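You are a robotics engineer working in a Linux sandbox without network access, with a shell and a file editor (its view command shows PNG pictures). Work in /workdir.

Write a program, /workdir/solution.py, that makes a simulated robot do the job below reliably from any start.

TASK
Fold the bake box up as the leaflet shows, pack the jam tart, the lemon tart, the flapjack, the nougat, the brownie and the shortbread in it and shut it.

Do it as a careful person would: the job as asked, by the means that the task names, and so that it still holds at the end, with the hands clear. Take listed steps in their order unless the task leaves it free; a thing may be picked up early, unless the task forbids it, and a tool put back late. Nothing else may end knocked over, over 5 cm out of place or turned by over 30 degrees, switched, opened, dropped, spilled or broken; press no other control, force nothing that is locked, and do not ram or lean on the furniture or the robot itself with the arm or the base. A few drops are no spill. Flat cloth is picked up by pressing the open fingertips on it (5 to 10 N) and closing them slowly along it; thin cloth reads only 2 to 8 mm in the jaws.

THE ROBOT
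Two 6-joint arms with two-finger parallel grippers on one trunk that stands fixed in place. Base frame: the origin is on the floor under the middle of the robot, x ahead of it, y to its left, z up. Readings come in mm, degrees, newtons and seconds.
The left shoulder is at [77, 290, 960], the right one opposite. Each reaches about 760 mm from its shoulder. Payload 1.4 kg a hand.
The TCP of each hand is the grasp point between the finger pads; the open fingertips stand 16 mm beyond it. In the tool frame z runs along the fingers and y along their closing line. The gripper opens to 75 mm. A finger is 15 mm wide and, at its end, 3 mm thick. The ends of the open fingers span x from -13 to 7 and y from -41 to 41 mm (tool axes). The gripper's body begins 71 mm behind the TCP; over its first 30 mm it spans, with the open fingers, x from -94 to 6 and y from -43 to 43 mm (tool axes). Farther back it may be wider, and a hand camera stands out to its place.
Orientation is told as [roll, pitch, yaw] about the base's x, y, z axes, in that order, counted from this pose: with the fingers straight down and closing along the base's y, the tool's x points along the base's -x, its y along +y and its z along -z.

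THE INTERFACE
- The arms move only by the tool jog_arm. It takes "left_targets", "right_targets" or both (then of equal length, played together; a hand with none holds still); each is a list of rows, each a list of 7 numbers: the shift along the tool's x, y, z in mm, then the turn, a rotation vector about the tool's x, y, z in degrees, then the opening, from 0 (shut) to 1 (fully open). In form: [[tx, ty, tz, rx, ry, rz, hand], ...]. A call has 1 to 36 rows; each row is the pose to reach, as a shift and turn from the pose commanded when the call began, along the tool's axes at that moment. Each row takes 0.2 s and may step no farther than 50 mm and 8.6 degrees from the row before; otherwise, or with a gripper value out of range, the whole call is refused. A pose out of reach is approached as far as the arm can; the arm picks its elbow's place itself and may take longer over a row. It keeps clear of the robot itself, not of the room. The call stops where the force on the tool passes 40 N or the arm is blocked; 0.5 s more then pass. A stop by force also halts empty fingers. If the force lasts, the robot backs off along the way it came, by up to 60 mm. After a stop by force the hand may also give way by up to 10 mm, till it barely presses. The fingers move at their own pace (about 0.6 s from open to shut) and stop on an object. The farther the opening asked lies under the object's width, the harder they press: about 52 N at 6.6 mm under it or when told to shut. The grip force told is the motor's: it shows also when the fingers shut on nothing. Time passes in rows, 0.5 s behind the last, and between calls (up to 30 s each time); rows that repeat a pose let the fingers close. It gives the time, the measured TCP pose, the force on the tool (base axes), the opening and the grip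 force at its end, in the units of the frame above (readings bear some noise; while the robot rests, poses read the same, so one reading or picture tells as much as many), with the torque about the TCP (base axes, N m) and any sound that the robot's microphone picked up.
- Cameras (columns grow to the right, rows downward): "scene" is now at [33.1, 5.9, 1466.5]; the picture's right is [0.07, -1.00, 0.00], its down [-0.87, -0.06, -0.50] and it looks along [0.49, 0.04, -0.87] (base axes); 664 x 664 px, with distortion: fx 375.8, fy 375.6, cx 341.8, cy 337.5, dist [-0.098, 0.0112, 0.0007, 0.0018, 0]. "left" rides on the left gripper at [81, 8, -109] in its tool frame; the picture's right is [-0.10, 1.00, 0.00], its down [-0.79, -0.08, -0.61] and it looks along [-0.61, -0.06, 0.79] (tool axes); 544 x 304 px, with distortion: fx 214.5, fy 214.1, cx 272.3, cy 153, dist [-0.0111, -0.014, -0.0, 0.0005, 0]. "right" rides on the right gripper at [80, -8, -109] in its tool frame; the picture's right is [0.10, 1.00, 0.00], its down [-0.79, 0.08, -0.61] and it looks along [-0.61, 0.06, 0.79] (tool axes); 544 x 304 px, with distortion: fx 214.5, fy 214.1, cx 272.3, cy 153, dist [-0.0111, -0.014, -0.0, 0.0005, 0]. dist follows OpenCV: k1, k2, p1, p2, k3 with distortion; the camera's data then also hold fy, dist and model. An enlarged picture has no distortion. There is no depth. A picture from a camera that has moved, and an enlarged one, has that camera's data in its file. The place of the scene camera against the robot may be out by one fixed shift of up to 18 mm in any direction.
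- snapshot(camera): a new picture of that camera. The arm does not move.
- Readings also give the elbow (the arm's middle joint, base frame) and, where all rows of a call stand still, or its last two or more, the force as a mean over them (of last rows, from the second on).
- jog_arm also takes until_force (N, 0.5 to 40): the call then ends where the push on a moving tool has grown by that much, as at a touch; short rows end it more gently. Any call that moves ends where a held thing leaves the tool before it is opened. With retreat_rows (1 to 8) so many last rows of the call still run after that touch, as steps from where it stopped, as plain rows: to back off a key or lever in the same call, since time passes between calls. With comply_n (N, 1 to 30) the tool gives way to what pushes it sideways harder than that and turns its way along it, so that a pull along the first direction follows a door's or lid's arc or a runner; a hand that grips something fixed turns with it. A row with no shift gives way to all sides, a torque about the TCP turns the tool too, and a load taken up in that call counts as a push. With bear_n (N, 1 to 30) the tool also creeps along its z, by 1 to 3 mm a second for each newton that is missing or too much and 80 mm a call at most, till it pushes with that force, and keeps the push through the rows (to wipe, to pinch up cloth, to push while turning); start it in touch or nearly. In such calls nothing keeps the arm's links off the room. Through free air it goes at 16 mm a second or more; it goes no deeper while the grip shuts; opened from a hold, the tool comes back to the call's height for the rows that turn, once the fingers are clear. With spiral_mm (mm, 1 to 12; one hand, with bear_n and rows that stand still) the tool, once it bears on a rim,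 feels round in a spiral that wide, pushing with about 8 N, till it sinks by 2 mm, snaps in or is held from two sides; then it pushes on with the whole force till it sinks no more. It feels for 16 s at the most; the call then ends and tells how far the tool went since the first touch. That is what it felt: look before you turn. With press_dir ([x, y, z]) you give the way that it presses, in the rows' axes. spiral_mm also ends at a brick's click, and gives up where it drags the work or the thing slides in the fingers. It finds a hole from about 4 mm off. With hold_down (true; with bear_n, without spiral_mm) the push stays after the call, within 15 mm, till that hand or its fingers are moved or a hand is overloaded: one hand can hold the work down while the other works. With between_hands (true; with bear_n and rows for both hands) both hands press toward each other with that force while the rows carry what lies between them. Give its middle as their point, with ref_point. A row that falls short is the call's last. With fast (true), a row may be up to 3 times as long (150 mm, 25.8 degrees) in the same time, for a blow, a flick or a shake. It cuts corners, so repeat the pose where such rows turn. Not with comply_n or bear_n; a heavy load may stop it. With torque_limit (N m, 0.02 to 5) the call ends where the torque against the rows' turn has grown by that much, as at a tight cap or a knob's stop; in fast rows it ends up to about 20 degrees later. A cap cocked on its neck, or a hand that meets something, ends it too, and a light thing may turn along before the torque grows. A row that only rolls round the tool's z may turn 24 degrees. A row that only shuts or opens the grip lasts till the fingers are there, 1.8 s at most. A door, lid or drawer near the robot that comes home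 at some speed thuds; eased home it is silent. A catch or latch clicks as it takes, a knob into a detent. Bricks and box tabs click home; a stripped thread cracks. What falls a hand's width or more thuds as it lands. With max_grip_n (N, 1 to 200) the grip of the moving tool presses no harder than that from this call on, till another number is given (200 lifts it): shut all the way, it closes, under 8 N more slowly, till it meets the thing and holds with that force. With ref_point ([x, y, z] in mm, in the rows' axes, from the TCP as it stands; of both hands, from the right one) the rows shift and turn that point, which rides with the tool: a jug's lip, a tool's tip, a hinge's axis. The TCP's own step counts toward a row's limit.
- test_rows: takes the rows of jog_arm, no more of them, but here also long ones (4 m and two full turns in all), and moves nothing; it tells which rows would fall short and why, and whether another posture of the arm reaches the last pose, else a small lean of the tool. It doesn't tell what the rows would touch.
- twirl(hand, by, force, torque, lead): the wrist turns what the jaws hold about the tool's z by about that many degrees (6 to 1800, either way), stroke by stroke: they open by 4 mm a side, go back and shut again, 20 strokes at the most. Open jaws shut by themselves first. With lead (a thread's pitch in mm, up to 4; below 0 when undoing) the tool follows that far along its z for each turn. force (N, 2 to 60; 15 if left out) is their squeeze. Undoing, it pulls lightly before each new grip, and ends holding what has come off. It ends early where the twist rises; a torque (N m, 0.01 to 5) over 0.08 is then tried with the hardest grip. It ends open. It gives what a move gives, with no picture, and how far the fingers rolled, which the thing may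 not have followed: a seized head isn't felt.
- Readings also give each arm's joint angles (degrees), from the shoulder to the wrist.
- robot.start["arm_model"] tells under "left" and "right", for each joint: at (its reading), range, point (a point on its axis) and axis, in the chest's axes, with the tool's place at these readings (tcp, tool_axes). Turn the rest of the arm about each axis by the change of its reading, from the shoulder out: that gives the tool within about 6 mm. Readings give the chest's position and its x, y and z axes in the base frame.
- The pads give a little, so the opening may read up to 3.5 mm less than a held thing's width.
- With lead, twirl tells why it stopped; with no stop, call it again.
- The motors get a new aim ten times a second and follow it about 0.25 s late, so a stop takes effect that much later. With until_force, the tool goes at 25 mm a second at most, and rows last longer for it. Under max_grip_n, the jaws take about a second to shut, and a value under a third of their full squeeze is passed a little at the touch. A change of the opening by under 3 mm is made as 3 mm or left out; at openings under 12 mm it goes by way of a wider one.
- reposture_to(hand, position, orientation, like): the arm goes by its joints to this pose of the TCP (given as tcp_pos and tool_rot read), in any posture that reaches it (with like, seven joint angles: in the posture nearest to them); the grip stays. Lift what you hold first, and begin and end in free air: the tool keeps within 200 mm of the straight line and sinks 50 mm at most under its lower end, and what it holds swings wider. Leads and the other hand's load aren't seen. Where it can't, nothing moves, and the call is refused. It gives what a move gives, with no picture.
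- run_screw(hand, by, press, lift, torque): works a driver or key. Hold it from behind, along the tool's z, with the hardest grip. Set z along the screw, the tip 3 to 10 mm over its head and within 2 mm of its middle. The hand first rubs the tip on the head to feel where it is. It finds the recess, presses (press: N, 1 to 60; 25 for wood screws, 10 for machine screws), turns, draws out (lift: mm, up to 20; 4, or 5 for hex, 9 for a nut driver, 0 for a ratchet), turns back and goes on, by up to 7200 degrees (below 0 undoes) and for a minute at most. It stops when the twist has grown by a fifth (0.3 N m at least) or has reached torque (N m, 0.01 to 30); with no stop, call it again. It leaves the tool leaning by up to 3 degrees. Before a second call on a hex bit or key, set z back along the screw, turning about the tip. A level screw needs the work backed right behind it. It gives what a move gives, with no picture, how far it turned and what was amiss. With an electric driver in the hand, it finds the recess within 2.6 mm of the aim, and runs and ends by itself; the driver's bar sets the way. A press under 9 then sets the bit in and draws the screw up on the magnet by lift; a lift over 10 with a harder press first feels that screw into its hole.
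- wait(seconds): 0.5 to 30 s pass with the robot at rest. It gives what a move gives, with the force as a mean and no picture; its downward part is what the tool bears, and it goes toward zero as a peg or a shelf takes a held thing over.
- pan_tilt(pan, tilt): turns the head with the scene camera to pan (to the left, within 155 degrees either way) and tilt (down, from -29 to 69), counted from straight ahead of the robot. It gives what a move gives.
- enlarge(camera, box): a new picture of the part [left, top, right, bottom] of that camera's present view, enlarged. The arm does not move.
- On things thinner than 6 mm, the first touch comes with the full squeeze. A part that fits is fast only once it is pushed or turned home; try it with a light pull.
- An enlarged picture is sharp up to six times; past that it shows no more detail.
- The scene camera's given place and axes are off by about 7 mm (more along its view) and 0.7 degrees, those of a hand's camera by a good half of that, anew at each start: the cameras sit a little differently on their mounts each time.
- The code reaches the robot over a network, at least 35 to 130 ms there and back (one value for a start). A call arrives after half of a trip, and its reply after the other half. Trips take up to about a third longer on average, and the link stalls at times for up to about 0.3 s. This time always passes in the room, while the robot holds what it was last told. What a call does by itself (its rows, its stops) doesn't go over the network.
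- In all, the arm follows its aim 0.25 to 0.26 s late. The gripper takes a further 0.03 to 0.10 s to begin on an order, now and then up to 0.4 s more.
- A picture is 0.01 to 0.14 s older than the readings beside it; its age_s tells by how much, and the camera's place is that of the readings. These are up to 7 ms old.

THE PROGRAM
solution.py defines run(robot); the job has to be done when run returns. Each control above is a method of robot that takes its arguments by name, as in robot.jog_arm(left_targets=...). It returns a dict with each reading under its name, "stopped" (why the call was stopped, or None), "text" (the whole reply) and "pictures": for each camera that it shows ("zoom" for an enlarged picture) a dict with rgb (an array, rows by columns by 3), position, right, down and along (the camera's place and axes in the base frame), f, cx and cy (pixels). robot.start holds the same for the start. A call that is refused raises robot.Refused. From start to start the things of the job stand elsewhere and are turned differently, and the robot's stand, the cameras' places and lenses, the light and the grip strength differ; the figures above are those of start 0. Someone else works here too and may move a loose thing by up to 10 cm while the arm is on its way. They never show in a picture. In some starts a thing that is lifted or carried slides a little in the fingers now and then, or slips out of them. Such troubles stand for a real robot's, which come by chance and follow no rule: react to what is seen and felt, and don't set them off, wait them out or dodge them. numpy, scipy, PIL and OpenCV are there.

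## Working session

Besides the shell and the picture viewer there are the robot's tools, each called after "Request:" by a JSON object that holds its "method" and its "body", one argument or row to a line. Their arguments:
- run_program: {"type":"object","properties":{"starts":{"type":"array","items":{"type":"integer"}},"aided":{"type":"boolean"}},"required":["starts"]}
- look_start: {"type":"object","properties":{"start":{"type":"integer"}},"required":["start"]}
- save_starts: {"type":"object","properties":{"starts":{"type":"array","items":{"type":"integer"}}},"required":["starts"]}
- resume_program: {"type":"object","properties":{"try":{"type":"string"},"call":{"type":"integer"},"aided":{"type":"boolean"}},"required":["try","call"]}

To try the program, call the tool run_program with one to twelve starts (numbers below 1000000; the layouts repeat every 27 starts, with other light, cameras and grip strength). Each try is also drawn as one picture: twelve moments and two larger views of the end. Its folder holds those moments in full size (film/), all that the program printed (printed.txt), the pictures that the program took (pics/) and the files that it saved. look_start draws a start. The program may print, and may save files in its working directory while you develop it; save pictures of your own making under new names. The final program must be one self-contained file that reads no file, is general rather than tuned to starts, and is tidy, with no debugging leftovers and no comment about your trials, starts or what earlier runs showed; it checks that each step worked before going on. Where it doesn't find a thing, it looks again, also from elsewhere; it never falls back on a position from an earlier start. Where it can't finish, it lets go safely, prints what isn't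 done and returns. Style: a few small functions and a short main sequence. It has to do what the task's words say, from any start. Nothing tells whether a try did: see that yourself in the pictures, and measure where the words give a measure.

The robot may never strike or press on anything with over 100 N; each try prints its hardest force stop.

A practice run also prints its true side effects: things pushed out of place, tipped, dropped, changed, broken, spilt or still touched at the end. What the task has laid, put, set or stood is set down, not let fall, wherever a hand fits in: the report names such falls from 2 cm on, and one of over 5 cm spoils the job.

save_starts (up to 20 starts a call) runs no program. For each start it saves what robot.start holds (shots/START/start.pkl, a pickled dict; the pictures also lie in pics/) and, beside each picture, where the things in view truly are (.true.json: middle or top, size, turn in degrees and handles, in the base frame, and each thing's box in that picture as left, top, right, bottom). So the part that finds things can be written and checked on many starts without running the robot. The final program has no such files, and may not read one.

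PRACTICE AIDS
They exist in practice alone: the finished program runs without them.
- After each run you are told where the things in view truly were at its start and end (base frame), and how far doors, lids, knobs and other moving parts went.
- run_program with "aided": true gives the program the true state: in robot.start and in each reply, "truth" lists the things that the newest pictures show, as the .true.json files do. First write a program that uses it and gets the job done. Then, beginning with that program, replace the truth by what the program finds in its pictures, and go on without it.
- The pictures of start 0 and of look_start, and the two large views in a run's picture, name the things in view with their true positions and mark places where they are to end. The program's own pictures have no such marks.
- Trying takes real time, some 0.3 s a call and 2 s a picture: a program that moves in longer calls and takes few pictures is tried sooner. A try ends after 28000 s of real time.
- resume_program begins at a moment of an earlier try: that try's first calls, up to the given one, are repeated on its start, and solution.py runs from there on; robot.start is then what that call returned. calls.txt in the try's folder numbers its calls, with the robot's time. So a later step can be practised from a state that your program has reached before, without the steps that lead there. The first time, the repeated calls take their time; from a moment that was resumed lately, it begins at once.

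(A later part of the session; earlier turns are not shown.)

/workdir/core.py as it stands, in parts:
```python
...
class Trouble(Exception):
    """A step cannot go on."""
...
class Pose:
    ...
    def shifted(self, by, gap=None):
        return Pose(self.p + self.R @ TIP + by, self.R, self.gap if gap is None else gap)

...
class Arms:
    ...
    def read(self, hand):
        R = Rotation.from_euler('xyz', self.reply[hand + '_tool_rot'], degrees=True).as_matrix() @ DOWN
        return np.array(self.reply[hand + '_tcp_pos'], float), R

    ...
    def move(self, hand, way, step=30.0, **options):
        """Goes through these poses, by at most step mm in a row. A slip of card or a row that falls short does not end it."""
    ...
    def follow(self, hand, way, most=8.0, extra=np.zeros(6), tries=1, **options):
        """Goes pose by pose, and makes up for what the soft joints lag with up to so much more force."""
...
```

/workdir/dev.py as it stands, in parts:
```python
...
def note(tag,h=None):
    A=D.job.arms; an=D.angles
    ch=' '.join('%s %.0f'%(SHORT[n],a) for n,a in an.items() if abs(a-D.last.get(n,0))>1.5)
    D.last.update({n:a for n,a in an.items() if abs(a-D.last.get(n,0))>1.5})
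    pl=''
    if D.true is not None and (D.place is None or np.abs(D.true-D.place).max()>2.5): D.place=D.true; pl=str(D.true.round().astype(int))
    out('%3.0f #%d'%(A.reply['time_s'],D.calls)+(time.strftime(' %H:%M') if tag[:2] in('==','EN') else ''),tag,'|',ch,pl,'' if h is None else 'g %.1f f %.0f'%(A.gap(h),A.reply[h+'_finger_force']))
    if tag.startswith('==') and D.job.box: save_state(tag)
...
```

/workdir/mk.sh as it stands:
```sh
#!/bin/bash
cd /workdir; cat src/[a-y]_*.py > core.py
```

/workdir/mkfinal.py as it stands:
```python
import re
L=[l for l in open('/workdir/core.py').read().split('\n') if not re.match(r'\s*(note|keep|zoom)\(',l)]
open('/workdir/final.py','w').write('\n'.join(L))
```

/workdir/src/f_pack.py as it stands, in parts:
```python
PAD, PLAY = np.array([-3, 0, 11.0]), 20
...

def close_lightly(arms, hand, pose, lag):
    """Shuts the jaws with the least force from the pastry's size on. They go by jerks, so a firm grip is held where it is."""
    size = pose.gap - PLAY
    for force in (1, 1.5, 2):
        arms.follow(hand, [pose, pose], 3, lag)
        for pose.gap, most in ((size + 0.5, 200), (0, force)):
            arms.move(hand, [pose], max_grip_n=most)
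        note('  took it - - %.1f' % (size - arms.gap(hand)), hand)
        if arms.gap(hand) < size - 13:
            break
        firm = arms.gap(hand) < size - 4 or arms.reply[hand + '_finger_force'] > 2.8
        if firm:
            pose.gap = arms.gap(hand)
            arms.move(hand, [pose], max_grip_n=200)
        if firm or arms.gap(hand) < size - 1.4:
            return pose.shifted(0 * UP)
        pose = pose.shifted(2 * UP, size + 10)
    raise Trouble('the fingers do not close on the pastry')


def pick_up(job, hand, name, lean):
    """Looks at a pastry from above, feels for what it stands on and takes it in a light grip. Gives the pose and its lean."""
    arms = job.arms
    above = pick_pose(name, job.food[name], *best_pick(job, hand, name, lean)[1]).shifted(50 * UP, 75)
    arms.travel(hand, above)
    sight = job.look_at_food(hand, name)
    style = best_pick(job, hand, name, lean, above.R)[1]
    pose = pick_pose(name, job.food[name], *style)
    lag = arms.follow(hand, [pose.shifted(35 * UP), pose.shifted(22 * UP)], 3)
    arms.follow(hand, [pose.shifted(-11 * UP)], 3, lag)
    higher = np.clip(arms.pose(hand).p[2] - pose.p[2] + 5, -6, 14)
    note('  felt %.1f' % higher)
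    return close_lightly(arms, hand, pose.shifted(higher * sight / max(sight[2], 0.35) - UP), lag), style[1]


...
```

```bash
cd /workdir; cp -r src my/src_v14; PYTHONPATH=my python3 - <<'E'
from ed import *
s=open('/workdir/src/f_pack.py').read()
a=s.index('def close_lightly'); b=s.index('def pick_up')
s=s[:a]+'''def close_lightly(arms, hand, pose, lag):
    """Closes the jaws on a pastry with the least force. They go by jerks, so they aim only a little under its size."""
    size = pose.gap - PLAY
    for force, under in ((1, 3.7), (1.5, 4.1), (2, 4.5)):
        arms.follow(hand, [pose, pose], 3, lag)
        for pose.gap, most in ((size + 0.5, 200), (size - under, force)):
            arms.move(hand, [pose], max_grip_n=most)
        depth, grip = size - arms.gap(hand), arms.reply[hand + '_finger_force']
        note('  took it - - %.1f' % depth, hand)
        firm = grip > (0.5 if depth > 4 else 2.8)
        if firm:
            pose.gap = arms.gap(hand)
            arms.move(hand, [pose], max_grip_n=200)
        if firm or depth > 1.4 and grip > 0.5:
            return pose.shifted(0 * UP)
        pose = pose.shifted((0 if depth > 1.4 else 2) * UP, size + 10)
    raise Trouble('the fingers do not close on the pastry')


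'''+s[b:]
open('/workdir/src/f_pack.py','w').write(s)
E
cat src/b_box.py src/c_see.py src/c_view.py
```

```text
def mirrored(points):
    return points + [(-u, v) for u, v in points[::-1]]


def die_line():
    """The panels of the flat blank (u to its right, v toward its lid): parent, point on the crease, way out, outline."""
    panels = {
        'base': (None, (0, 0), (0, 0), mirrored([(91.5, -76.5), (91.5, 76.5)])),
        'front wall': ('base', (0, -76.5), (0, -1), mirrored([(91.5, -123.7), (91.5, -76.5)])),
        'wall top': ('front wall', (0, -123.7), (0, -1), mirrored([(87.5, -130.4), (87.5, -123.7)])),
        'inner wall': ('wall top', (0, -130.4), (0, -1),
                       mirrored([(32, -174.3), (35, -177.5), (64, -177.5), (67, -174.3), (85, -174.3), (87.5, -130.4)])),
        'back wall': ('base', (0, 76.5), (0, 1), mirrored([(91.5, 76.5), (91.5, 123.7)])),
        'lid': ('back wall', (0, 123.7), (0, 1), mirrored([(88, 123.7), (88, 267)])),
        'lid flap': ('lid', (0, 267), (0, 1), mirrored([(81, 267), (72, 305)]))}
    for side, s in (('left', -1), ('right', 1)):
        for name, parent, at, out, outline in (
                ('side', 'base', (91.5, 0), (1, 0), [(91.5, -73.3), (138.7, -73.3), (138.7, 73.3), (91.5, 73.3)]),
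                ('front ear', side + ' side', (115.7, -73.3), (0, -1),
                 [(94.5, -132), (126, -132), (137, -111), (137, -73.3), (94.5, -73.3)]),
                ('back ear', side + ' side', (115.7, 73.3), (0, 1),
                 [(94.5, 73.3), (137, 73.3), (137, 107), (127, 126.5), (94.5, 126.5)]),
                ('lid wing', 'lid', (88, 207), (1, 0),
                 [(88, 128), (95, 130), (103, 135), (115, 151), (126, 172), (126, 245), (88, 260)])):
            panels[side + ' ' + name] = (parent, (s * at[0], at[1]), (s * out[0], out[1]), [(s * u, v) for u, v in outline[::s]])
    return {name: (parent, np.array([*at, 0.0]), np.array([*out, 0.0]), np.array(outline, float))
            for name, (parent, at, out, outline) in panels.items()}


PANELS = die_line()
SIDES, EARS, WINGS = ([name for name in PANELS if name.endswith(kind)] for kind in ('side', 'ear', 'wing'))


class Box:
    """The blank's place (x, y, yaw) on the table and the angle of each crease."""

    def __init__(self, place, angles=None):
        self.place = np.array(place, float)
        self.angles = {name: 0.0 for name in PANELS} | (angles or {})
        self.frames = {'base': (turn(UP, self.place[2]), np.array([*self.place[:2], TABLE + CARD / 2]))}

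    def but(self, angles=None, place=None):
        return Box(self.place if place is None else place, self.angles | (angles or {}))

    def frame(self, name):
        if name not in self.frames:
            parent, at, out, _ = PANELS[name]
            (R, t), fold = self.frame(parent), turn((out[1], -out[0], 0), self.angles[name])
            self.frames[name] = R @ fold, t + R @ (at - fold @ at)
        return self.frames[name]

    def at(self, u, v, height=0.0):
        """The point so high over the table at these coordinates of the base."""
        R, t = self.frame('base')
        return t + R @ [u, v, height - CARD / 2]

    def crease(self, name):
        """A crease's middle, the way its flap points when unfolded, and the way it folds."""
        parent, at, out, _ = PANELS[name]
        R, t = self.frame(parent)
        return t + R @ at, R @ out, R[:, 2]

    def bend(self, name):
        """A flap's angle; the two creases of the wall top count as one."""
        return self.angles[name] + (self.angles['inner wall'] if name == 'wall top' else 0)

    def loose(self):
        """The creases that do not keep their angle exactly: the folded ones, and the ears on a folded side."""
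        folded = {name for name in PANELS if abs(self.bend(name)) > 4}
        return [name for name in PANELS if name in folded or PANELS[name][0] in folded & {*SIDES, 'wall top'}]

    def balls(self, without=()):
        """Small balls along all edges that stand up from the table."""
        points = [[0, 0, 0]]
        for name in PANELS.keys() - set(without):
            R, t = self.frame(name)
            points += [p for p in rim(name, 10) @ R.T + t if p[2] > TABLE + 10]
        return np.c_[points, np.full(len(points), 1.5)]

    def height(self):
        return self.footprint()[:, 2].max() - TABLE

    def footprint(self, names=PANELS):
        """Points along the panels' edges."""
        return np.vstack([rim(name, 40) @ self.frame(name)[0].T + self.frame(name)[1] for name in names])


def rim(name, step):
    corners = np.c_[PANELS[name][3], np.zeros(len(PANELS[name][3]))]
    return np.vstack([np.linspace(a, b, 1 + int(np.linalg.norm(a - b) / step), endpoint=False)
                      for a, b in zip(corners, np.roll(corners, 1, 0))])


def family(name):
    """A panel and all that hangs on it."""
    return [name] + [n for child in PANELS if PANELS[child][0] == name for n in family(child)]


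def edge_table():
    """Points along the panels' edges and slots: their panel, place and way out, and whether the card is cut there."""
    rows = []
    slots = [np.array([(u, -66.7), (u + 35, -66.7), (u + 35, -71.6), (u, -71.6)]) for u in (-68, 33)]
    for index, outline in [(i, panel[3]) for i, panel in enumerate(PANELS.values())] + [(0, slot) for slot in slots]:
        for a, b in zip(outline, np.roll(outline, -1, 0)):
            count, out = int(np.linalg.norm(b - a) / 6), unit(np.array([b[1] - a[1], a[0] - b[0]]))
            for point in a + np.outer((np.arange(count) + 0.5) / max(count, 1), b - a):
                beyond = [i for i, panel in enumerate(PANELS.values())
                          if cv2.pointPolygonTest(panel[3].astype('f4'), point + out, False) > 0]
                rows.append((index, (*point, 0), (*out, 0), beyond in ([], [index]), beyond == [index]))
    return [np.array(column) for column in zip(*rows)]


EDGE_PANEL, EDGE_POINT, EDGE_OUT, EDGE_CUT, EDGE_SLOT = edge_table()
CONVEX = [ConvexHull(panel[3]).equations for panel in PANELS.values()]


def on_panels(names):
    return np.array([name in names for name in PANELS])[EDGE_PANEL]


def edges(box):
    """The edge points of the box, their ways out and their panels' normals."""
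    R, t = (np.array(x)[EDGE_PANEL] for x in zip(*map(box.frame, PANELS)))
    return (R @ EDGE_POINT[..., None])[..., 0] + t, (R @ EDGE_OUT[..., None])[..., 0], R[..., 2]


def first_hit(box, eye, points):
    """How far along the ray to each point the box is met: 1 at the point, infinite where it is missed."""
    nearest = np.full(len(points), np.inf)
    for name, sides in zip(PANELS, CONVEX):
        R, t = box.frame(name)
        start, rays = (eye - t) @ R, (points - eye) @ R
        far = -start[2] / np.where(rays[:, 2] == 0, 1e-9, rays[:, 2])
        inside = ((start + far[:, None] * rays)[:, :2] @ sides[:, :2].T + sides[:, 2]).max(1) < 0.3
        nearest = np.where(inside & (far > 0), np.minimum(nearest, far), nearest)
    return nearest


SHADE = 0.35


class View:
    """A picture and its camera's true place. white is high on card and low on wood and cut edges."""

    def __init__(self, picture):
        self.picture, self.eye = picture, np.array(picture['position'], float)
        self.axes = np.array([picture['right'], picture['down'], picture['along']], float)
        self.rgb = gaussian_filter(picture['rgb'].astype('f4'), (0.7, 0.7, 0))
        self.white, self.shade = (self.rgb[..., 2] + 4) / (self.rgb[..., 0] + 35), -SHADE * np.log(self.rgb[..., 0] + 20)

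    def moved(self, shift, R, pivot=0):
        """This view with its camera turned about the pivot and then shifted."""
        view = copy.copy(self)
        view.eye, view.axes = pivot + shift + R @ (self.eye - pivot), self.axes @ R.T
        return view

    def along_with(self, old, new):
        """This view, moved as a box moves from its old place to its new one."""
        return self.moved(new.at(0, 0) - old.at(0, 0), turn(UP, new.place[2] - old.place[2]), old.at(0, 0))

    def depth(self, points):
        return (points - self.eye) @ self.axes[2]

    def project(self, points):
        x, y, z = np.moveaxis((points - self.eye) @ self.axes.T, -1, 0)
        x, y = np.clip([x, y] / np.maximum(z, 1), -1.7, 1.7)
        k1, k2, p1, p2, _ = self.picture.get('dist', np.zeros(5))
        r2, f = x * x + y * y, self.picture['f']
        k = 1 + k1 * r2 + k2 * r2 * r2
        x, y = x * k + 2 * p1 * x * y + p2 * (r2 + 2 * x * x), y * k + p1 * (r2 + 2 * y * y) + 2 * p2 * x * y
        return np.stack([x * f + self.picture['cx'], y * self.picture.get('fy', f) + self.picture['cy']], -1)

    def sample(self, pixels, layer='white'):
        return map_coordinates(getattr(self, layer), np.moveaxis(pixels[..., ::-1], -1, 0), order=1, cval=np.nan)

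    def colours(self, grid):
        return cv2.remap(self.rgb, self.project(grid).astype('f4'), None, cv2.INTER_LINEAR)

    def blank_out(self, groups):
        """Leaves out what these groups of points cover."""
        mask = np.zeros(self.white.shape, 'u1')
        for points in groups:
            if np.sum(self.depth(points) > 25) > 2:
                cv2.fillConvexPoly(mask, cv2.convexHull(self.project(points[self.depth(points) > 25]).astype('i4')), 1)
        self.white = np.where(cv2.dilate(mask, np.ones((11, 11))) > 0, np.nan, self.white)


class Borders:
    """The places where a view should show card ending: white card at a cut edge or against the table, or a steep face's shade."""

    def __init__(self, view, box, names=PANELS):
        points, outs, normals = edges(box)
        index = np.tile(np.nonzero(on_panels(names) & (view.depth(points) > 40) & np.isfinite(view.sample(view.project(points))))[0], 2)
        face = np.repeat([CARD / 2, -CARD / 2], len(index) // 2)
        points, outs, normals = points[index] + face[:, None] * normals[index], outs[index], normals[index]
        far = np.linalg.norm(points - view.eye, axis=1)[:, None]
        rays, pixel = (points - view.eye) / far, far / view.picture['f']
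        runs = np.cross(outs, normals)
        across = unit(np.cross(rays, runs))
        across *= np.sign(np.sum(across * (outs * -np.sum(rays * normals, 1)[:, None] + normals * np.sum(rays * outs, 1)[:, None]), 1)
                          * face)[:, None]
        cut = EDGE_CUT[index] & (-np.sum(rays * outs, 1) * CARD > 1.2 * pixel[:, 0])
        facing = np.sum(rays * normals, 1) * face < 0
        inner, here, outer = first_hit(box, view.eye, np.vstack([points + k * across for k in (-3, 0, 4)])).reshape(3, -1)
        keep = np.isfinite(inner) & (np.minimum(inner, here) > 1 - 14 / far[:, 0])
        steep = facing & (normals[:, 2] * np.sign(face) < 0.85)
        keep &= np.where(EDGE_SLOT[index], face > 0, cut | steep | (facing & np.isinf(outer)))
        pixels = view.project(points)
        spacing = view.project(points + 6 * runs) - pixels + 1e-9
        keep &= index % np.ceil(4 / np.linalg.norm(spacing, axis=1)) == 0
        normals = unit(spacing)[:, ::-1] * [1, -1]
        normals *= np.sign(np.sum(normals * (view.project(points + across) - pixels), 1))[:, None]
        self.index, self.points, self.pixels, self.normals, self.steep, self.plain = (
            x[keep] for x in (index, points, pixels, normals, steep, cut | np.isinf(outer) | EDGE_SLOT[index]))
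        lengths = np.clip(np.linalg.norm(spacing[keep], axis=1), 4, 12)
        crowd = np.maximum(0, 1 - cdist(self.pixels, self.pixels) / lengths[:, None]) * (self.normals @ self.normals.T > 0.7)
        self.weights = lengths / 6 / crowd.sum(1)

    def slopes(self, view, box, pivot, creases):
        """By how many pixels the borders move with the box's place, the camera's pose and the creases' angles."""
        def about(axis, point):
            return np.radians(np.cross(axis, self.points - point))
        still = 0 * self.points
        moves = [still + X, still + Y, about(UP, box.at(0, 0))] + [still - a for a in np.eye(3)] + [about(-a, pivot) for a in np.eye(3)]
        for name in creases:
            middle, out, inward = box.crease(name)
            moves.append(about(np.cross(out, inward), middle) * on_panels(family(name))[self.index, None])
        return np.sum((view.project(self.points + moves) - self.pixels) * self.normals, -1).T

    def find(self, view, reach):
        """How far off the clearest drop in whiteness or shade lies, in pixels, and how clear it is; nan where hidden."""
        steps = np.arange(-reach - 1.5, reach + 1.6, 0.5)
        pixels, steps = self.pixels[:, None] + steps[:, None] * self.normals[:, None], steps[2:-2]
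        profiles = np.array([view.sample(pixels) * self.plain[:, None], view.sample(pixels, 'shade') * self.steep[:, None]])
        drops = (profiles[..., :-4] - profiles[..., 4:]).max(0)
        best = np.nan_to_num(drops * np.exp(-0.5 * (steps / (reach + 1)) ** 2))[:, 1:-1].argmax(1) + 1
        a, b, c = (drops[np.arange(len(best)), best + k] for k in (-1, 0, 1))
        return steps[best] + 0.25 * np.clip((a - c) / np.minimum(a - 2 * b + c, -1e-6), -2, 2), b + 0 * drops.sum(1)

    def evidence(self, view, reach=1.5):
        """For each border point in sight, its share of the picture's edges: counted against it where the picture shows none."""
        drops = self.find(view, reach)[1]
        return (self.weights * np.clip(drops / 0.04 - 1, np.where(EDGE_CUT[self.index] & self.plain, -1, -0.2), 1))[np.isfinite(drops)]


def edge_maps(view, radius):
    """For eight directions, how clearly the whiteness drops that way within the radius of each pixel."""
    slopes, disc = np.gradient(gaussian_filter(view.white, 0.8)), cv2.getStructuringElement(cv2.MORPH_ELLIPSE, (2 * radius + 1,) * 2)
    drops = [-2.5 * (np.cos(a) * slopes[1] + np.sin(a) * slopes[0]) - 1.5 * np.hypot(*slopes) for a in np.arange(8) * np.pi / 4]
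    maps = [cv2.blur(cv2.dilate(np.clip(np.nan_to_num(drop) / 0.025 - 0.3, 0, 1).astype('f4'), disc), (radius | 1,) * 2) for drop in drops]
    return np.pad(np.where(np.isnan(view.white), 0.4, maps), ((0, 0), (1, 1), (1, 1)), constant_values=0.4)


def likely_places(view, box, span, turn_span, names):
    """The box at the places near its own that fit the view, best first."""
    borders, step, middle = Borders(view, box, names), np.clip(span / 9, 3, 12), box.at(0, 0)
    maps = edge_maps(view, int(0.8 * step * view.picture['f'] / np.linalg.norm(middle - view.eye)) + 1)
    shifts, scores, places = level_grid(0, span, step).reshape(-1, 3), [], []
    for yaw in np.arange(-turn_span, turn_span + 0.1, step / 2.5):
        pixels = view.project((borders.points - middle) @ turn(UP, yaw).T + middle + shifts[:, None])
        column, row = np.moveaxis(np.clip(pixels + 1.5, 0, np.array(maps.shape[:0:-1]) - 1).astype(int), -1, 0)
        way = np.round((np.degrees(np.arctan2(*borders.normals.T[::-1])) - yaw) / 45).astype(int) % 8
        scores += list(maps[way, row, column].sum(1) - 2 * np.linalg.norm(shifts, axis=1) / span)
        places += list(box.place + shifts + yaw * UP)
    scores, places = np.array(scores), np.array(places)
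    for _ in range(4):
        yield box.but(place=places[scores.argmax()])
        scores[np.linalg.norm((places - places[scores.argmax()]) * [1, 1, 2], axis=1) < 3.5 * step] = -np.inf


def support(views, box, names=PANELS, reach=1.5):
    """The evidence of all the views for these panels' borders."""
    return np.concatenate([Borders(view, box, names).evidence(view, reach) for view in views])


def agreement(views, box, names=PANELS, reach=1.5):
    """The share of the borders in sight that the views confirm; near a half when hardly any are in sight."""
    evidence = support(views, box, names, reach)
    return 0.5 + 0.5 * evidence.sum() / (np.abs(evidence).sum() + 8)


def likely_angles(views, box, names):
    """The box with those angles of a chain of creases that fit the views, best first."""
    ranges = [np.arange(-45.0 if name in EARS else 0, 110, 3.3 * len(names)) for name in names]
    angles = np.array(list(itertools.product(*ranges)))
    options = [box.but(dict(zip(names, row))) for row in angles]
    scores = np.array([support(views, option, family(names[0]), 2.5 * len(names)).sum() for option in options])
    for _ in range(2 * len(names)):
        yield options[scores.argmax()]
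        scores[np.abs(angles - angles[scores.argmax()]).max(1) < 12] = -np.inf


def refine(views, box, slack, loose=(), names=PANELS, reaches=(6, 6, 4, 2.5, 1.5)):
    """Fits the loose creases and, within their slack, the box's place and each camera's pose to the borders in the views."""
    def state(x):
        poses, turns = x[3:len(slack)].reshape(-1, 2, 3), x[len(slack):]
        return ([view.moved(shift, spun(spin), pivot) for view, (shift, spin) in zip(views, poses)],
                box.but({name: box.angles[name] + by for name, by in zip(loose, turns)}, box.place + x[:3]))
    loose, pivot = sorted({*loose, *box.loose()}), box.at(0, 60)
    spread = np.r_[slack, [5] * len(loose)]
    x = 0 * spread
    for reach in reaches:
        (cameras, model), parts = state(x * spread), []
        for camera, own in zip(cameras, np.eye(len(views))):
            borders = Borders(camera, model, names)
            slopes, (offsets, drops) = borders.slopes(camera, model, pivot, loose), borders.find(camera, reach)
            parts.append((np.c_[slopes[:, :3], np.kron(own, slopes[:, 3:9]), slopes[:, 9:]] * spread,
                          np.nan_to_num(offsets), borders.weights * (drops > 0.04)))
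        (slopes, offsets, weights), step = map(np.concatenate, zip(*parts)), 0 * x
        for _ in range(5):
            weighted = slopes.T * weights / (4 + (5 * (slopes @ step - offsets) / reach) ** 2)
            step = np.linalg.solve(weighted @ slopes + np.eye(len(x)), weighted @ offsets - x)
        x += step
    return state(x * spread)


def match(views, box, slack, names=(), span=24, turn_span=6):
    """Fits the box to the views: first the panels that cannot have turned far, then the named creases."""
    def merit(fit):
        return support(*fit, steady).sum() - 10 * np.linalg.norm((fit[1].place - box.place)[:2]) / span
    steady = PANELS.keys() - {child for name in names for child in family(name)}
    fits = [refine(views[:1], guess, slack[:9], (), steady, (12, 8) * (span > 50) + (6, 6, 4, 2.5, 1.5))
            for guess in (box, *likely_places(views[0], box, span, turn_span, steady))]
    return match_creases(*refine(views, max(fits, key=merit)[1], slack, (), steady, (8, 6, 4, 2.5, 1.5)), slack, names)


def match_creases(views, box, slack, names):
    """Fits the named creases anew, whatever their angles were thought to be."""
    def merit(fit):
        return support(*fit).sum() - 0.1 * sum(abs(fit[1].angles[name] - box.angles[name]) for name in names)
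    best = box
    for name in names:
        if PANELS[name][0] not in names:
            linked = [child for child in family(name) if child in names]
            guesses = [best, *likely_angles(views, best, linked)]
            views, best = max((refine(views, guess, np.array(slack) / 2, linked, reaches=(5, 3, 1.5)) for guess in guesses), key=merit)
    return views, best


def level_grid(middle, span, step):
    offsets = np.arange(-span, span + 0.1, step)
    return middle + offsets[:, None, None] * X + offsets[:, None] * Y


def opened(mask, size):
    return cv2.morphologyEx(np.uint8(mask), cv2.MORPH_OPEN, np.ones((size, size)))


def filled(mask):
    """The convex hull of each patch of a mask."""
    hulls = [cv2.convexHull(patch) for patch in cv2.findContours(np.uint8(mask), cv2.RETR_EXTERNAL, cv2.CHAIN_APPROX_SIMPLE)[0]]
    return cv2.drawContours(np.zeros(mask.shape, 'u1'), hulls, -1, 1, -1) > 0


def depth_in(mask):
    """How far inside a mask of 4 mm cells each cell lies; below 0 outside it."""
    inside, outside = (np.minimum(cv2.distanceTransform(np.uint8(part), cv2.DIST_L2, 5), 250) for part in (mask, ~mask))
    return 4 * (inside - outside)


class TableMap:
    """The wooden top round the blank, and the other things on it."""

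    def __init__(self, view, blank):
        self.grid = grid = level_grid((500, 100, TABLE), 700, 4)
        colours = np.log(cv2.GaussianBlur(view.colours(grid), (0, 0), 1) + 10)
        warmth, light = colours[..., 0] - colours[..., 2], colours[..., 0]
        away = -depth_in(np.isfinite(first_hit(blank, view.eye, grid.reshape(-1, 3))).reshape(light.shape))
        ring = (away > 20) & (away < 70)
        free = opened((warmth > 0.35 * np.median(warmth[ring])) & (light > np.median(light[ring]) - 0.4) | (away < 14), 5)
        labels = cv2.connectedComponents(opened(free, 11))[1]
        self.top = depth_in(filled(labels == np.median(labels[away < 0])))
        self.things = depth_in(filled(opened((self.top > 20) & (free == 0) & np.isfinite(view.sample(view.project(grid))), 4)))

    def lookup(self, field, points):
        return map_coordinates(field, np.moveaxis(points - self.grid[0, 0, :2], -1, 0) / 4, order=1, cval=-99)

    def on_top(self, points):
        return self.lookup(self.top, points)

    def free(self, points, overhang, berth):
        """Above 0 at the points (x, y) that are on the top, or nearly, and clear of the other things."""
        return np.minimum(self.lookup(self.top, points) + overhang, self.lookup(-self.things, points) - berth)


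CAMERAS = ('scene',) + HANDS
SLACK = np.r_[20, 20, 6, 0, 0, 1, 0.1, 0.1, 0, np.tile([2.5, 2.5, 2.5, 0.3, 0.3, 0.3], 2)]
BOARD = [level_grid((x, y, 880), 55, 55) for x in (5, 115) for y in range(-385, 386, 110)]


def mounted(view, mount):
    return view.moved(mount[:3], spun(mount[3:]), view.eye)


def match_camera(view, blank):
    """Fits a view to the blank, allowing for a camera that points some degrees off."""
    turned = [mounted(view, np.r_[0, 0, 0, spin @ view.axes]) for spin in level_grid(0, 4, 0.4).reshape(-1, 3)]
    turned.sort(key=lambda option: -support([option], blank, reach=3).sum())
    fits = [match([option], blank, (10, 10, 2, 0, 0, 8, 0.7, 0.7, 0), (), 24, 4) for option in turned[:3]]
    return max(fits, key=lambda fit: agreement(*fit))


class Cameras:
    """Takes pictures. It knows how far each camera sits off its given place, and how to trim that while the arms are parked."""

    def __init__(self, arms):
        self.arms, self.robot, self.parked = arms, arms.robot, {}
        self.mounts, self.trims = ({camera: np.zeros(6) for camera in CAMERAS} for _ in range(2))

    def placed(self, camera, picture):
        """The view in a picture, without what the arms hide."""
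        view = View(picture)
        if camera in HANDS:
            (p, R), pose = self.arms.read(camera), self.arms.pose(camera)
            view.in_tool = view.moved(-p, R.T, p)
            view.eye, view.axes = (getattr(mounted(view.in_tool, self.mounts[camera]).moved(pose.p, pose.R), key) for key in ('eye', 'axes'))
        view.blank_out(sum((arm_parts(hand, self.arms.pose(hand))[:3 if hand == camera else None] for hand in HANDS), BOARD))
        return view

    def whole(self, camera):
        self.arms.wait(0.5)
        return self.placed(camera, self.robot.snapshot(camera=camera)['pictures'][camera])

    def enlarged(self, camera, points):
        """The view of these points from the head or a parked hand."""
        pixels, size = self.parked[camera].project(points), np.array(self.parked[camera].white.shape[::-1])
        corner = np.clip(pixels.min(0) - 5, 0, size - 60)
        frame = np.r_[corner, np.clip(pixels.max(0) + 5, corner + 50, size - 1)].astype(int).tolist()
        return mounted(self.placed(camera, self.robot.enlarge(camera=camera, box=frame)['pictures']['zoom']), self.trims[camera])

    def watch(self, box, cameras=CAMERAS):
        """Enlarged views of the box."""
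        self.arms.wait(0.5)
        points = np.vstack([box.footprint() + 30 * way for way in (X, -X, Y, -Y, UP)])
        return [self.enlarged(camera, points) for camera in cameras]

    def align(self, blank):
        """Trims the parked cameras until they show the blank at its true place."""
        for camera in CAMERAS:
            self.parked[camera], self.trims[camera] = self.whole(camera), np.zeros(6)
            view, = self.watch(blank, [camera])
            (seen,), there = match_camera(view, blank)
            keep('align', [view], blank, [seen], there, ())
            if agreement([seen], there) < 0.7:
                raise Trouble('the blank has been moved')
            seen = seen.along_with(there, blank)
            self.trims[camera] = np.r_[seen.eye - view.eye, spin_of(seen.axes.T @ view.axes)]
            self.parked[camera] = mounted(self.parked[camera], self.trims[camera])


def overviews(hand, box):
    """Varied poses from which a hand's camera has the whole blank in view."""
    idle = arm_balls(other(hand), [PARKED[other(hand)]])
    for roll, lean, v in ((-75, 0, 100), (-20, 20, 20), (25, -10, 100), (80, 10, 20)):
        target, options = box.at(0, v), []
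        azimuth = np.degrees(np.arctan2(*(target - SHOULDER[hand])[1::-1]))
        for tilt, far, share in itertools.product(range(-30, 41, 10), range(300, 520, 40), (1, 0.6)):
            pose = Pose(target, aim(azimuth, tilt, share * roll), 75, tool_point=[80 - 0.61 * far, 0, 0.79 * far - 109]).shifted(0 * UP)
            room = min(reach(hand, [pose]), pose.hull()[:, 2].min() - TABLE - 60, 600 - pose.hull()[:, 0].max(),
                       clearance(arm_balls(hand, [pose]), idle) - 60, 14)
            options.append((5 * room - far / 10 - 0.3 * abs(tilt - lean) + 20 * share, pose))
        yield max(options, key=lambda option: option[0])[1]


APEXES = np.array([[5, -39.2, 16], [5, 39.2, 16]])


def fingertips(views):
    """Where the open fingers end in a hand's pictures: they alone are dark in all of them."""
    light = np.max([view.rgb[..., 0] for view in views], 0)
    tips = []
    for corner in views[0].in_tool.project(APEXES).astype(int) - 32:
        patch = cv2.resize(light[corner[1]:, corner[0]:][:64, :64], None, fx=4, fy=4)
        rows, columns = np.nonzero(patch < (np.percentile(patch, 2) + np.median(patch)) / 2)
        tips.append(corner + np.array([columns[rows < rows.min() + 6].mean(), rows.min() - 2]) / 4 - 0.375)
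    return np.array(tips)


def sightings(cameras, box):
    """Views of the blank from several poses of each hand, with the hand and its joints' readings."""
    for hand in HANDS:
        for pose in overviews(hand, box):
            cameras.arms.travel(hand, pose)
            yield cameras.whole(hand), hand, cameras.arms.joints(hand) - cameras.arms.zero[hand]
        cameras.arms.park(hand)


def calibration(sights, box):
    """The blank at its true place, and for each hand the joints' zero errors and the camera's mount."""
    tips = {hand: fingertips([view for view, h, _ in sights if h == hand]) for hand in HANDS}
    spread = np.r_[15, 15, 1, np.tile([1.2, 1.5, 1.5, 2.5, 2, 2.5, 6, 6, 6, 0.4, 0.4, 0.4], 2)]

    def unpacked(x):
        return box.but(place=box.place + x[:3]), dict(zip(HANDS, x[3:].reshape(2, 2, 6)))

    def expected(errors, view, hand, joints):
        return mounted(view.in_tool, errors[hand][1]).moved(*forward(hand, joints + errors[hand][0]))

    def misfit(x):
        (blank, errors), terms = unpacked(x), [x / spread]
        for sight, seen, there in fits:
            told, true = expected(errors, *sight), seen.along_with(there, blank)
            terms += [(true.eye - told.eye + 100 * (true.axes[2] - told.axes[2])) / 2, spin_of(true.axes.T @ told.axes) / 0.5]
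        return np.concatenate(terms + [(mounted(view.in_tool, errors[h][1]).project(APEXES) - tips[h]).ravel() / 1.4 for view, h, _ in sights])
    x, fits = np.zeros(27), []
    for span in (72, 54, 24):
        x = least_squares(misfit, x, x_scale=spread, loss='cauchy', f_scale=3).x
        (blank, errors), fits = unpacked(x), []
        for sight in sights:
            view = expected(errors, *sight)
            view.white = sight[0].white
            seen, there = match([view], blank, np.array([30, 30, 6, 0, 0, 20, 4, 4, 0]) * span / 72, (), span, span / 6)
            fits += [(sight, *seen, there)] * int(agreement(seen, there) > 0.78)
    if min(sum(sight[1] == hand for sight, _, _ in fits) for hand in HANDS) < 2:
        raise Trouble('a hand camera does not see the blank')
    x = least_squares(misfit, x, x_scale=spread, loss='cauchy', f_scale=3).x
    note('cal %s rms %.2f' % (len(fits), np.sqrt(np.mean(misfit(x)[27:] ** 2))))
    return unpacked(x)
```

```bash
cd /workdir; ./mk.sh; python3 mkfinal.py; cp final.py solution.py; python3 -c "import solution"; diff solution.py runs/087_start243/solution.py; wc solution.py
```

```text
1393c1393
<     """Closes the jaws on a pastry with the least force. They go by jerks, so they aim only a little under its size."""
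---
>     """Shuts the jaws with the least force from the pastry's size on. They go by jerks, so a firm grip is held where it is."""
1395c1395
<     for force, under in ((1, 3.7), (1.5, 4.1), (2, 4.5)):
---
>     for force in (1, 1.5, 2):
1397c1397
<         for pose.gap, most in ((size + 0.5, 200), (size - under, force)):
---
>         for pose.gap, most in ((size + 0.5, 200), (0, force)):
1399,1400c1399,1401
<         depth, grip = size - arms.gap(hand), arms.reply[hand + '_finger_force']
<         firm = grip > (0.5 if depth > 4 else 2.8)
---
>         if arms.gap(hand) < size - 13:
>             break
>         firm = arms.gap(hand) < size - 4 or arms.reply[hand + '_finger_force'] > 2.8
1404c1405
<         if firm or depth > 1.4 and grip > 0.5:
---
>         if firm or arms.gap(hand) < size - 1.4:
1406c1407
<         pose = pose.shifted((0 if depth > 1.4 else 2) * UP, size + 10)
---
>         pose = pose.shifted(2 * UP, size + 10)
 1773 12380 92663 solution.py
```

Request:
{"method": "run_program", "body": {
  "starts": [308,309,310,311,312,313,314,315,316,317,318,319]
}}

```text
start 308: the program ran to its end; ended at 1933 s after 829 calls; force stops 0; side effects: none; picture: runs/091_start308/film.png
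truly, at the start (base frame, mm): bake box middle [394.0, 178.0, 741.0], turned -37.0 degrees; jam tart middle [528.0, -101.0, 752.0], turned -163.0 degrees; bake box inside top [395.0, 179.0, 743.0], turned -37.0 degrees; lemon tart middle [454.0, -116.0, 752.0], turned -175.0 degrees; flapjack middle [543.0, -174.0, 753.0], turned -164.0 degrees; nougat middle [469.0, -190.0, 754.0], turned -171.0 degrees; brownie middle [558.0, -248.0, 754.0], turned -160.0 degrees; shortbread middle [484.0, -263.0, 752.0], turned -173.0 degrees; baking tray middle [506.0, -182.0, 744.0], turned -168.0 degrees; bake box inner wall middle [300.0, 56.0, 741.0], turned to 0.0 degrees (shut 90.0, open 0.0); bake box wall top middle [316.0, 77.0, 741.0], turned to -0.0 degrees (shut 90.0, open 0.0); bake box left front ear middle [240.0, 167.0, 741.0], turned to -0.0 degrees (shut 90.0, open 0.0); bake box front wall middle [333.0, 98.0, 741.0], turned to -0.0 degrees (shut 90.0, open 0.0); bake box left side middle [302.0, 248.0, 741.0], turned to 0.0 degrees (shut 90.0, open 0.0); bake box right front ear middle [423.0, 27.0, 741.0], turned to -0.0 degrees (shut 90.0, open 0.0); bake box right side middle [485.0, 108.0, 741.0], turned to 0.0 degrees (shut 90.0, open 0.0)
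truly, at the end (base frame, mm): bake box middle [372.0, 130.0, 741.0], turned 5.0 degrees; jam tart middle [318.0, 155.0, 751.0], turned 36.0 degrees; bake box inside top [372.0, 132.0, 743.0], turned 5.0 degrees; lemon tart middle [422.0, 167.0, 751.0], turned -155.0 degrees; flapjack middle [324.0, 100.0, 752.0], turned 95.0 degrees; nougat middle [372.0, 161.0, 753.0], turned 4.0 degrees; brownie middle [430.0, 109.0, 753.0], turned -175.0 degrees; shortbread middle [376.0, 105.0, 751.0], turned 4.0 degrees; bake box left back ear middle [301.0, 198.0, 765.0], turned to 89.4 degrees (shut 90.0, open 0.0); bake box back wall middle [366.0, 208.0, 765.0], turned to 87.5 degrees (shut 90.0, open 0.0); bake box right back ear middle [431.0, 209.0, 765.0], turned to 89.4 degrees (shut 90.0, open 0.0); baking tray middle [506.0, -182.0, 744.0], turned -168.0 degrees; bake box lid middle [372.0, 137.0, 785.0], turned to 95.2 degrees (shut 90.0, open 0.0); bake box left lid wing middle [285.0, 128.0, 767.0], turned to 89.3 degrees (shut 90.0, open 0.0)
truly, parts that move: bake box inner wall turns from 90 (shut) to 0 (open) degrees: 0 at the start, -0.2 to 104.6 on the way, 99.5 at the end; bake box wall top turns from 90 (shut) to 0 (open) degrees: -0 at the start, -0 to 97.3 on the way, 79.5 at the end; bake box left front ear turns from 90 (shut) to 0 (open) degrees: -0 at the start, -42.3 to 123.2 on the way, 89.6 at the end; bake box front wall turns from 90 (shut) to 0 (open) degrees: -0 at the start, -0 to 90.5 on the way, 89.5 at the end; bake box left side turns from 90 (shut) to 0 (open) degrees: 0 at the start, 0 to 150.2 on the way, 89.9 at the end; bake box right front ear turns from 90 (shut) to 0 (open) degrees: -0 at the start, -52.1 to 125.9 on the way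, 89.6 at the end; bake box right side turns from 90 (shut) to 0 (open) degrees: 0 at the start, 0 to 155.6 on the way, 89.6 at the end; bake box left back ear turns from 90 (shut) to 0 (open) degrees: 0 at the start, -42.2 to 147.3 on the way, 89.4 at the end

start 309: the program ran to its end; ended at 1956 s after 852 calls; force stops 1, the hardest at 40 N; side effects: none; picture: runs/091_start309/film.png
truly, at the start (base frame, mm): bake box middle [469.0, 206.0, 741.0], turned 51.0 degrees; jam tart middle [593.0, -159.0, 752.0], turned 143.0 degrees; bake box inside top [468.0, 207.0, 743.0], turned 51.0 degrees; lemon tart middle [537.0, -108.0, 752.0], turned 131.0 degrees; flapjack middle [542.0, -215.0, 753.0], turned 142.0 degrees; nougat middle [486.0, -163.0, 754.0], turned 135.0 degrees; brownie middle [491.0, -270.0, 754.0], turned 146.0 degrees; shortbread middle [435.0, -219.0, 752.0], turned 133.0 degrees; bake box left side middle [397.0, 116.0, 741.0], turned to 0.0 degrees (shut 90.0, open 0.0); bake box left back ear middle [319.0, 179.0, 741.0], turned to 0.0 degrees (shut 90.0, open 0.0); bake box left front ear middle [477.0, 52.0, 741.0], turned to -0.0 degrees (shut 90.0, open 0.0); baking tray middle [514.0, -189.0, 744.0], turned 138.0 degrees; bake box left lid wing middle [249.0, 249.0, 741.0], turned to 0.0 degrees (shut 90.0, open 0.0); bake box back wall middle [391.0, 269.0, 741.0], turned to -0.0 degrees (shut 90.0, open 0.0); bake box front wall middle [547.0, 143.0, 741.0], turned to -0.0 degrees (shut 90.0, open 0.0); bake box wall top middle [568.0, 126.0, 741.0], turned to -0.0 degrees (shut 90.0, open 0.0)
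truly, at the end (base frame, mm): bake box middle [366.0, 104.0, 741.0], turned -1.0 degrees; jam tart middle [316.0, 138.0, 751.0], turned -53.0 degrees; bake box inside top [366.0, 106.0, 743.0], turned -1.0 degrees; lemon tart middle [420.0, 135.0, 751.0], turned 143.0 degrees; flapjack middle [315.0, 80.0, 752.0], turned -91.0 degrees; nougat middle [369.0, 134.0, 753.0], turned 179.0 degrees; brownie middle [416.0, 76.0, 753.0], turned 93.0 degrees; shortbread middle [369.0, 82.0, 751.0], turned 180.0 degrees; bake box left back ear middle [302.0, 178.0, 765.0], turned to 89.5 degrees (shut 90.0, open 0.0); bake box back wall middle [367.0, 181.0, 765.0], turned to 89.4 degrees (shut 90.0, open 0.0); baking tray middle [514.0, -189.0, 744.0], turned 138.0 degrees; bake box right back ear middle [432.0, 175.0, 765.0], turned to 93.2 degrees (shut 90.0, open 0.0)
truly, parts that move: bake box left side turns from 90 (shut) to 0 (open) degrees: 0 at the start, 0 to 144.3 on the way, 88.9 at the end; bake box left back ear turns from 90 (shut) to 0 (open) degrees: 0 at the start, -22.6 to 154.1 on the way, 89.5 at the end; bake box left front ear turns from 90 (shut) to 0 (open) degrees: -0 at the start, -22.7 to 158.1 on the way, 89.6 at the end; bake box left lid wing turns from 90 (shut) to 0 (open) degrees: 0 at the start, 0 to 154.8 on the way, 89.9 at the end; bake box back wall turns from 90 (shut) to 0 (open) degrees: -0 at the start, -2.4 to 90.6 on the way, 89.4 at the end; bake box front wall turns from 90 (shut) to 0 (open) degrees: -0 at the start, -0.1 to 90.6 on the way, 89.5 at the end; bake box wall top turns from 90 (shut) to 0 (open) degrees: -0 at the start, -0.1 to 98.8 on the way, 80.3 at the end; bake box lid flap turns from 90 (shut) to 0 (open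) degrees: 0 at the start, 0 to 113.4 on the way, 86.8 at the end

start 310: the program ran to its end; ended at 1999 s after 827 calls; force stops 0; side effects: none; picture: runs/091_start310/film.png
truly, at the start (base frame, mm): bake box middle [485.0, 149.0, 741.0], turned -37.0 degrees; jam tart middle [536.0, -289.0, 752.0], turned 41.0 degrees; bake box inside top [486.0, 151.0, 743.0], turned -37.0 degrees; lemon tart middle [597.0, -244.0, 752.0], turned 29.0 degrees; flapjack middle [491.0, -229.0, 753.0], turned 40.0 degrees; nougat middle [553.0, -183.0, 754.0], turned 33.0 degrees; brownie middle [447.0, -168.0, 754.0], turned 44.0 degrees; shortbread middle [508.0, -123.0, 752.0], turned 31.0 degrees; bake box left front ear middle [331.0, 137.0, 741.0], turned to -0.0 degrees (shut 90.0, open 0.0); bake box inner wall middle [392.0, 27.0, 741.0], turned to 0.0 degrees (shut 90.0, open 0.0); bake box wall top middle [408.0, 48.0, 741.0], turned to -0.0 degrees (shut 90.0, open 0.0); bake box front wall middle [424.0, 69.0, 741.0], turned to -0.0 degrees (shut 90.0, open 0.0); bake box left side middle [393.0, 219.0, 741.0], turned to 0.0 degrees (shut 90.0, open 0.0); bake box right front ear middle [514.0, -2.0, 741.0], turned to -0.0 degrees (shut 90.0, open 0.0); baking tray middle [522.0, -206.0, 744.0], turned 36.0 degrees; bake box left back ear middle [454.0, 298.0, 741.0], turned to 0.0 degrees (shut 90.0, open 0.0)
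truly, at the end (base frame, mm): bake box middle [354.0, 93.0, 741.0], turned -4.0 degrees; jam tart middle [303.0, 126.0, 751.0], turned -129.0 degrees; bake box inside top [354.0, 95.0, 743.0], turned -4.0 degrees; lemon tart middle [408.0, 121.0, 751.0], turned 42.0 degrees; flapjack middle [301.0, 70.0, 752.0], turned -94.0 degrees; nougat middle [357.0, 125.0, 753.0], turned 176.0 degrees; brownie middle [400.0, 63.0, 753.0], turned 2.0 degrees; shortbread middle [354.0, 69.0, 751.0], turned 176.0 degrees; bake box left back ear middle [293.0, 171.0, 765.0], turned to 89.5 degrees (shut 90.0, open 0.0); bake box back wall middle [359.0, 170.0, 765.0], turned to 89.0 degrees (shut 90.0, open 0.0); baking tray middle [522.0, -206.0, 744.0], turned 36.0 degrees
truly, parts that move: bake box left front ear turns from 90 (shut) to 0 (open) degrees: -0 at the start, -22.6 to 152.4 on the way, 89.6 at the end; bake box inner wall turns from 90 (shut) to 0 (open) degrees: 0 at the start, -7.6 to 105.2 on the way, 99.6 at the end; bake box wall top turns from 90 (shut) to 0 (open) degrees: -0 at the start, -0 to 98.6 on the way, 79.4 at the end; bake box front wall turns from 90 (shut) to 0 (open) degrees: -0 at the start, -0.1 to 90.8 on the way, 89.5 at the end; bake box left side turns from 90 (shut) to 0 (open) degrees: 0 at the start, 0 to 144.2 on the way, 88.7 at the end; bake box right front ear turns from 90 (shut) to 0 (open) degrees: -0 at the start, -25.7 to 136.2 on the way, 89.6 at the end; bake box left back ear turns from 90 (shut) to 0 (open) degrees: 0 at the start, -22.5 to 152 on the way, 89.5 at the end; bake box left lid wing turns from 90 (shut) to 0 (open) degrees: 0 at the start, 0 to 153.1 on the way, 89.7 at the end

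start 311: the program ran to its end; ended at 1785 s after 815 calls; force stops 1, the hardest at 40 N; side effects: none; picture: runs/091_start311/film.png
truly, at the start (base frame, mm): bake box middle [415.0, 113.0, 741.0], turned -61.0 degrees; jam tart middle [591.0, -198.0, 752.0], turned 150.0 degrees; bake box inside top [416.0, 114.0, 743.0], turned -61.0 degrees; lemon tart middle [529.0, -154.0, 752.0], turned 138.0 degrees; flapjack middle [548.0, -260.0, 753.0], turned 149.0 degrees; nougat middle [485.0, -216.0, 754.0], turned 142.0 degrees; brownie middle [504.0, -321.0, 754.0], turned 153.0 degrees; shortbread middle [442.0, -277.0, 752.0], turned 140.0 degrees; bake box inner wall middle [281.0, 39.0, 741.0], turned to 0.0 degrees (shut 90.0, open 0.0); bake box wall top middle [304.0, 52.0, 741.0], turned to -0.0 degrees (shut 90.0, open 0.0); bake box front wall middle [327.0, 65.0, 741.0], turned to -0.0 degrees (shut 90.0, open 0.0); bake box left front ear middle [270.0, 164.0, 741.0], turned to -0.0 degrees (shut 90.0, open 0.0); bake box right front ear middle [381.0, -37.0, 741.0], turned to -0.0 degrees (shut 90.0, open 0.0); bake box left side middle [359.0, 214.0, 741.0], turned to 0.0 degrees (shut 90.0, open 0.0); baking tray middle [516.0, -238.0, 744.0], turned 145.0 degrees; bake box right side middle [471.0, 13.0, 741.0], turned to 0.0 degrees (shut 90.0, open 0.0)
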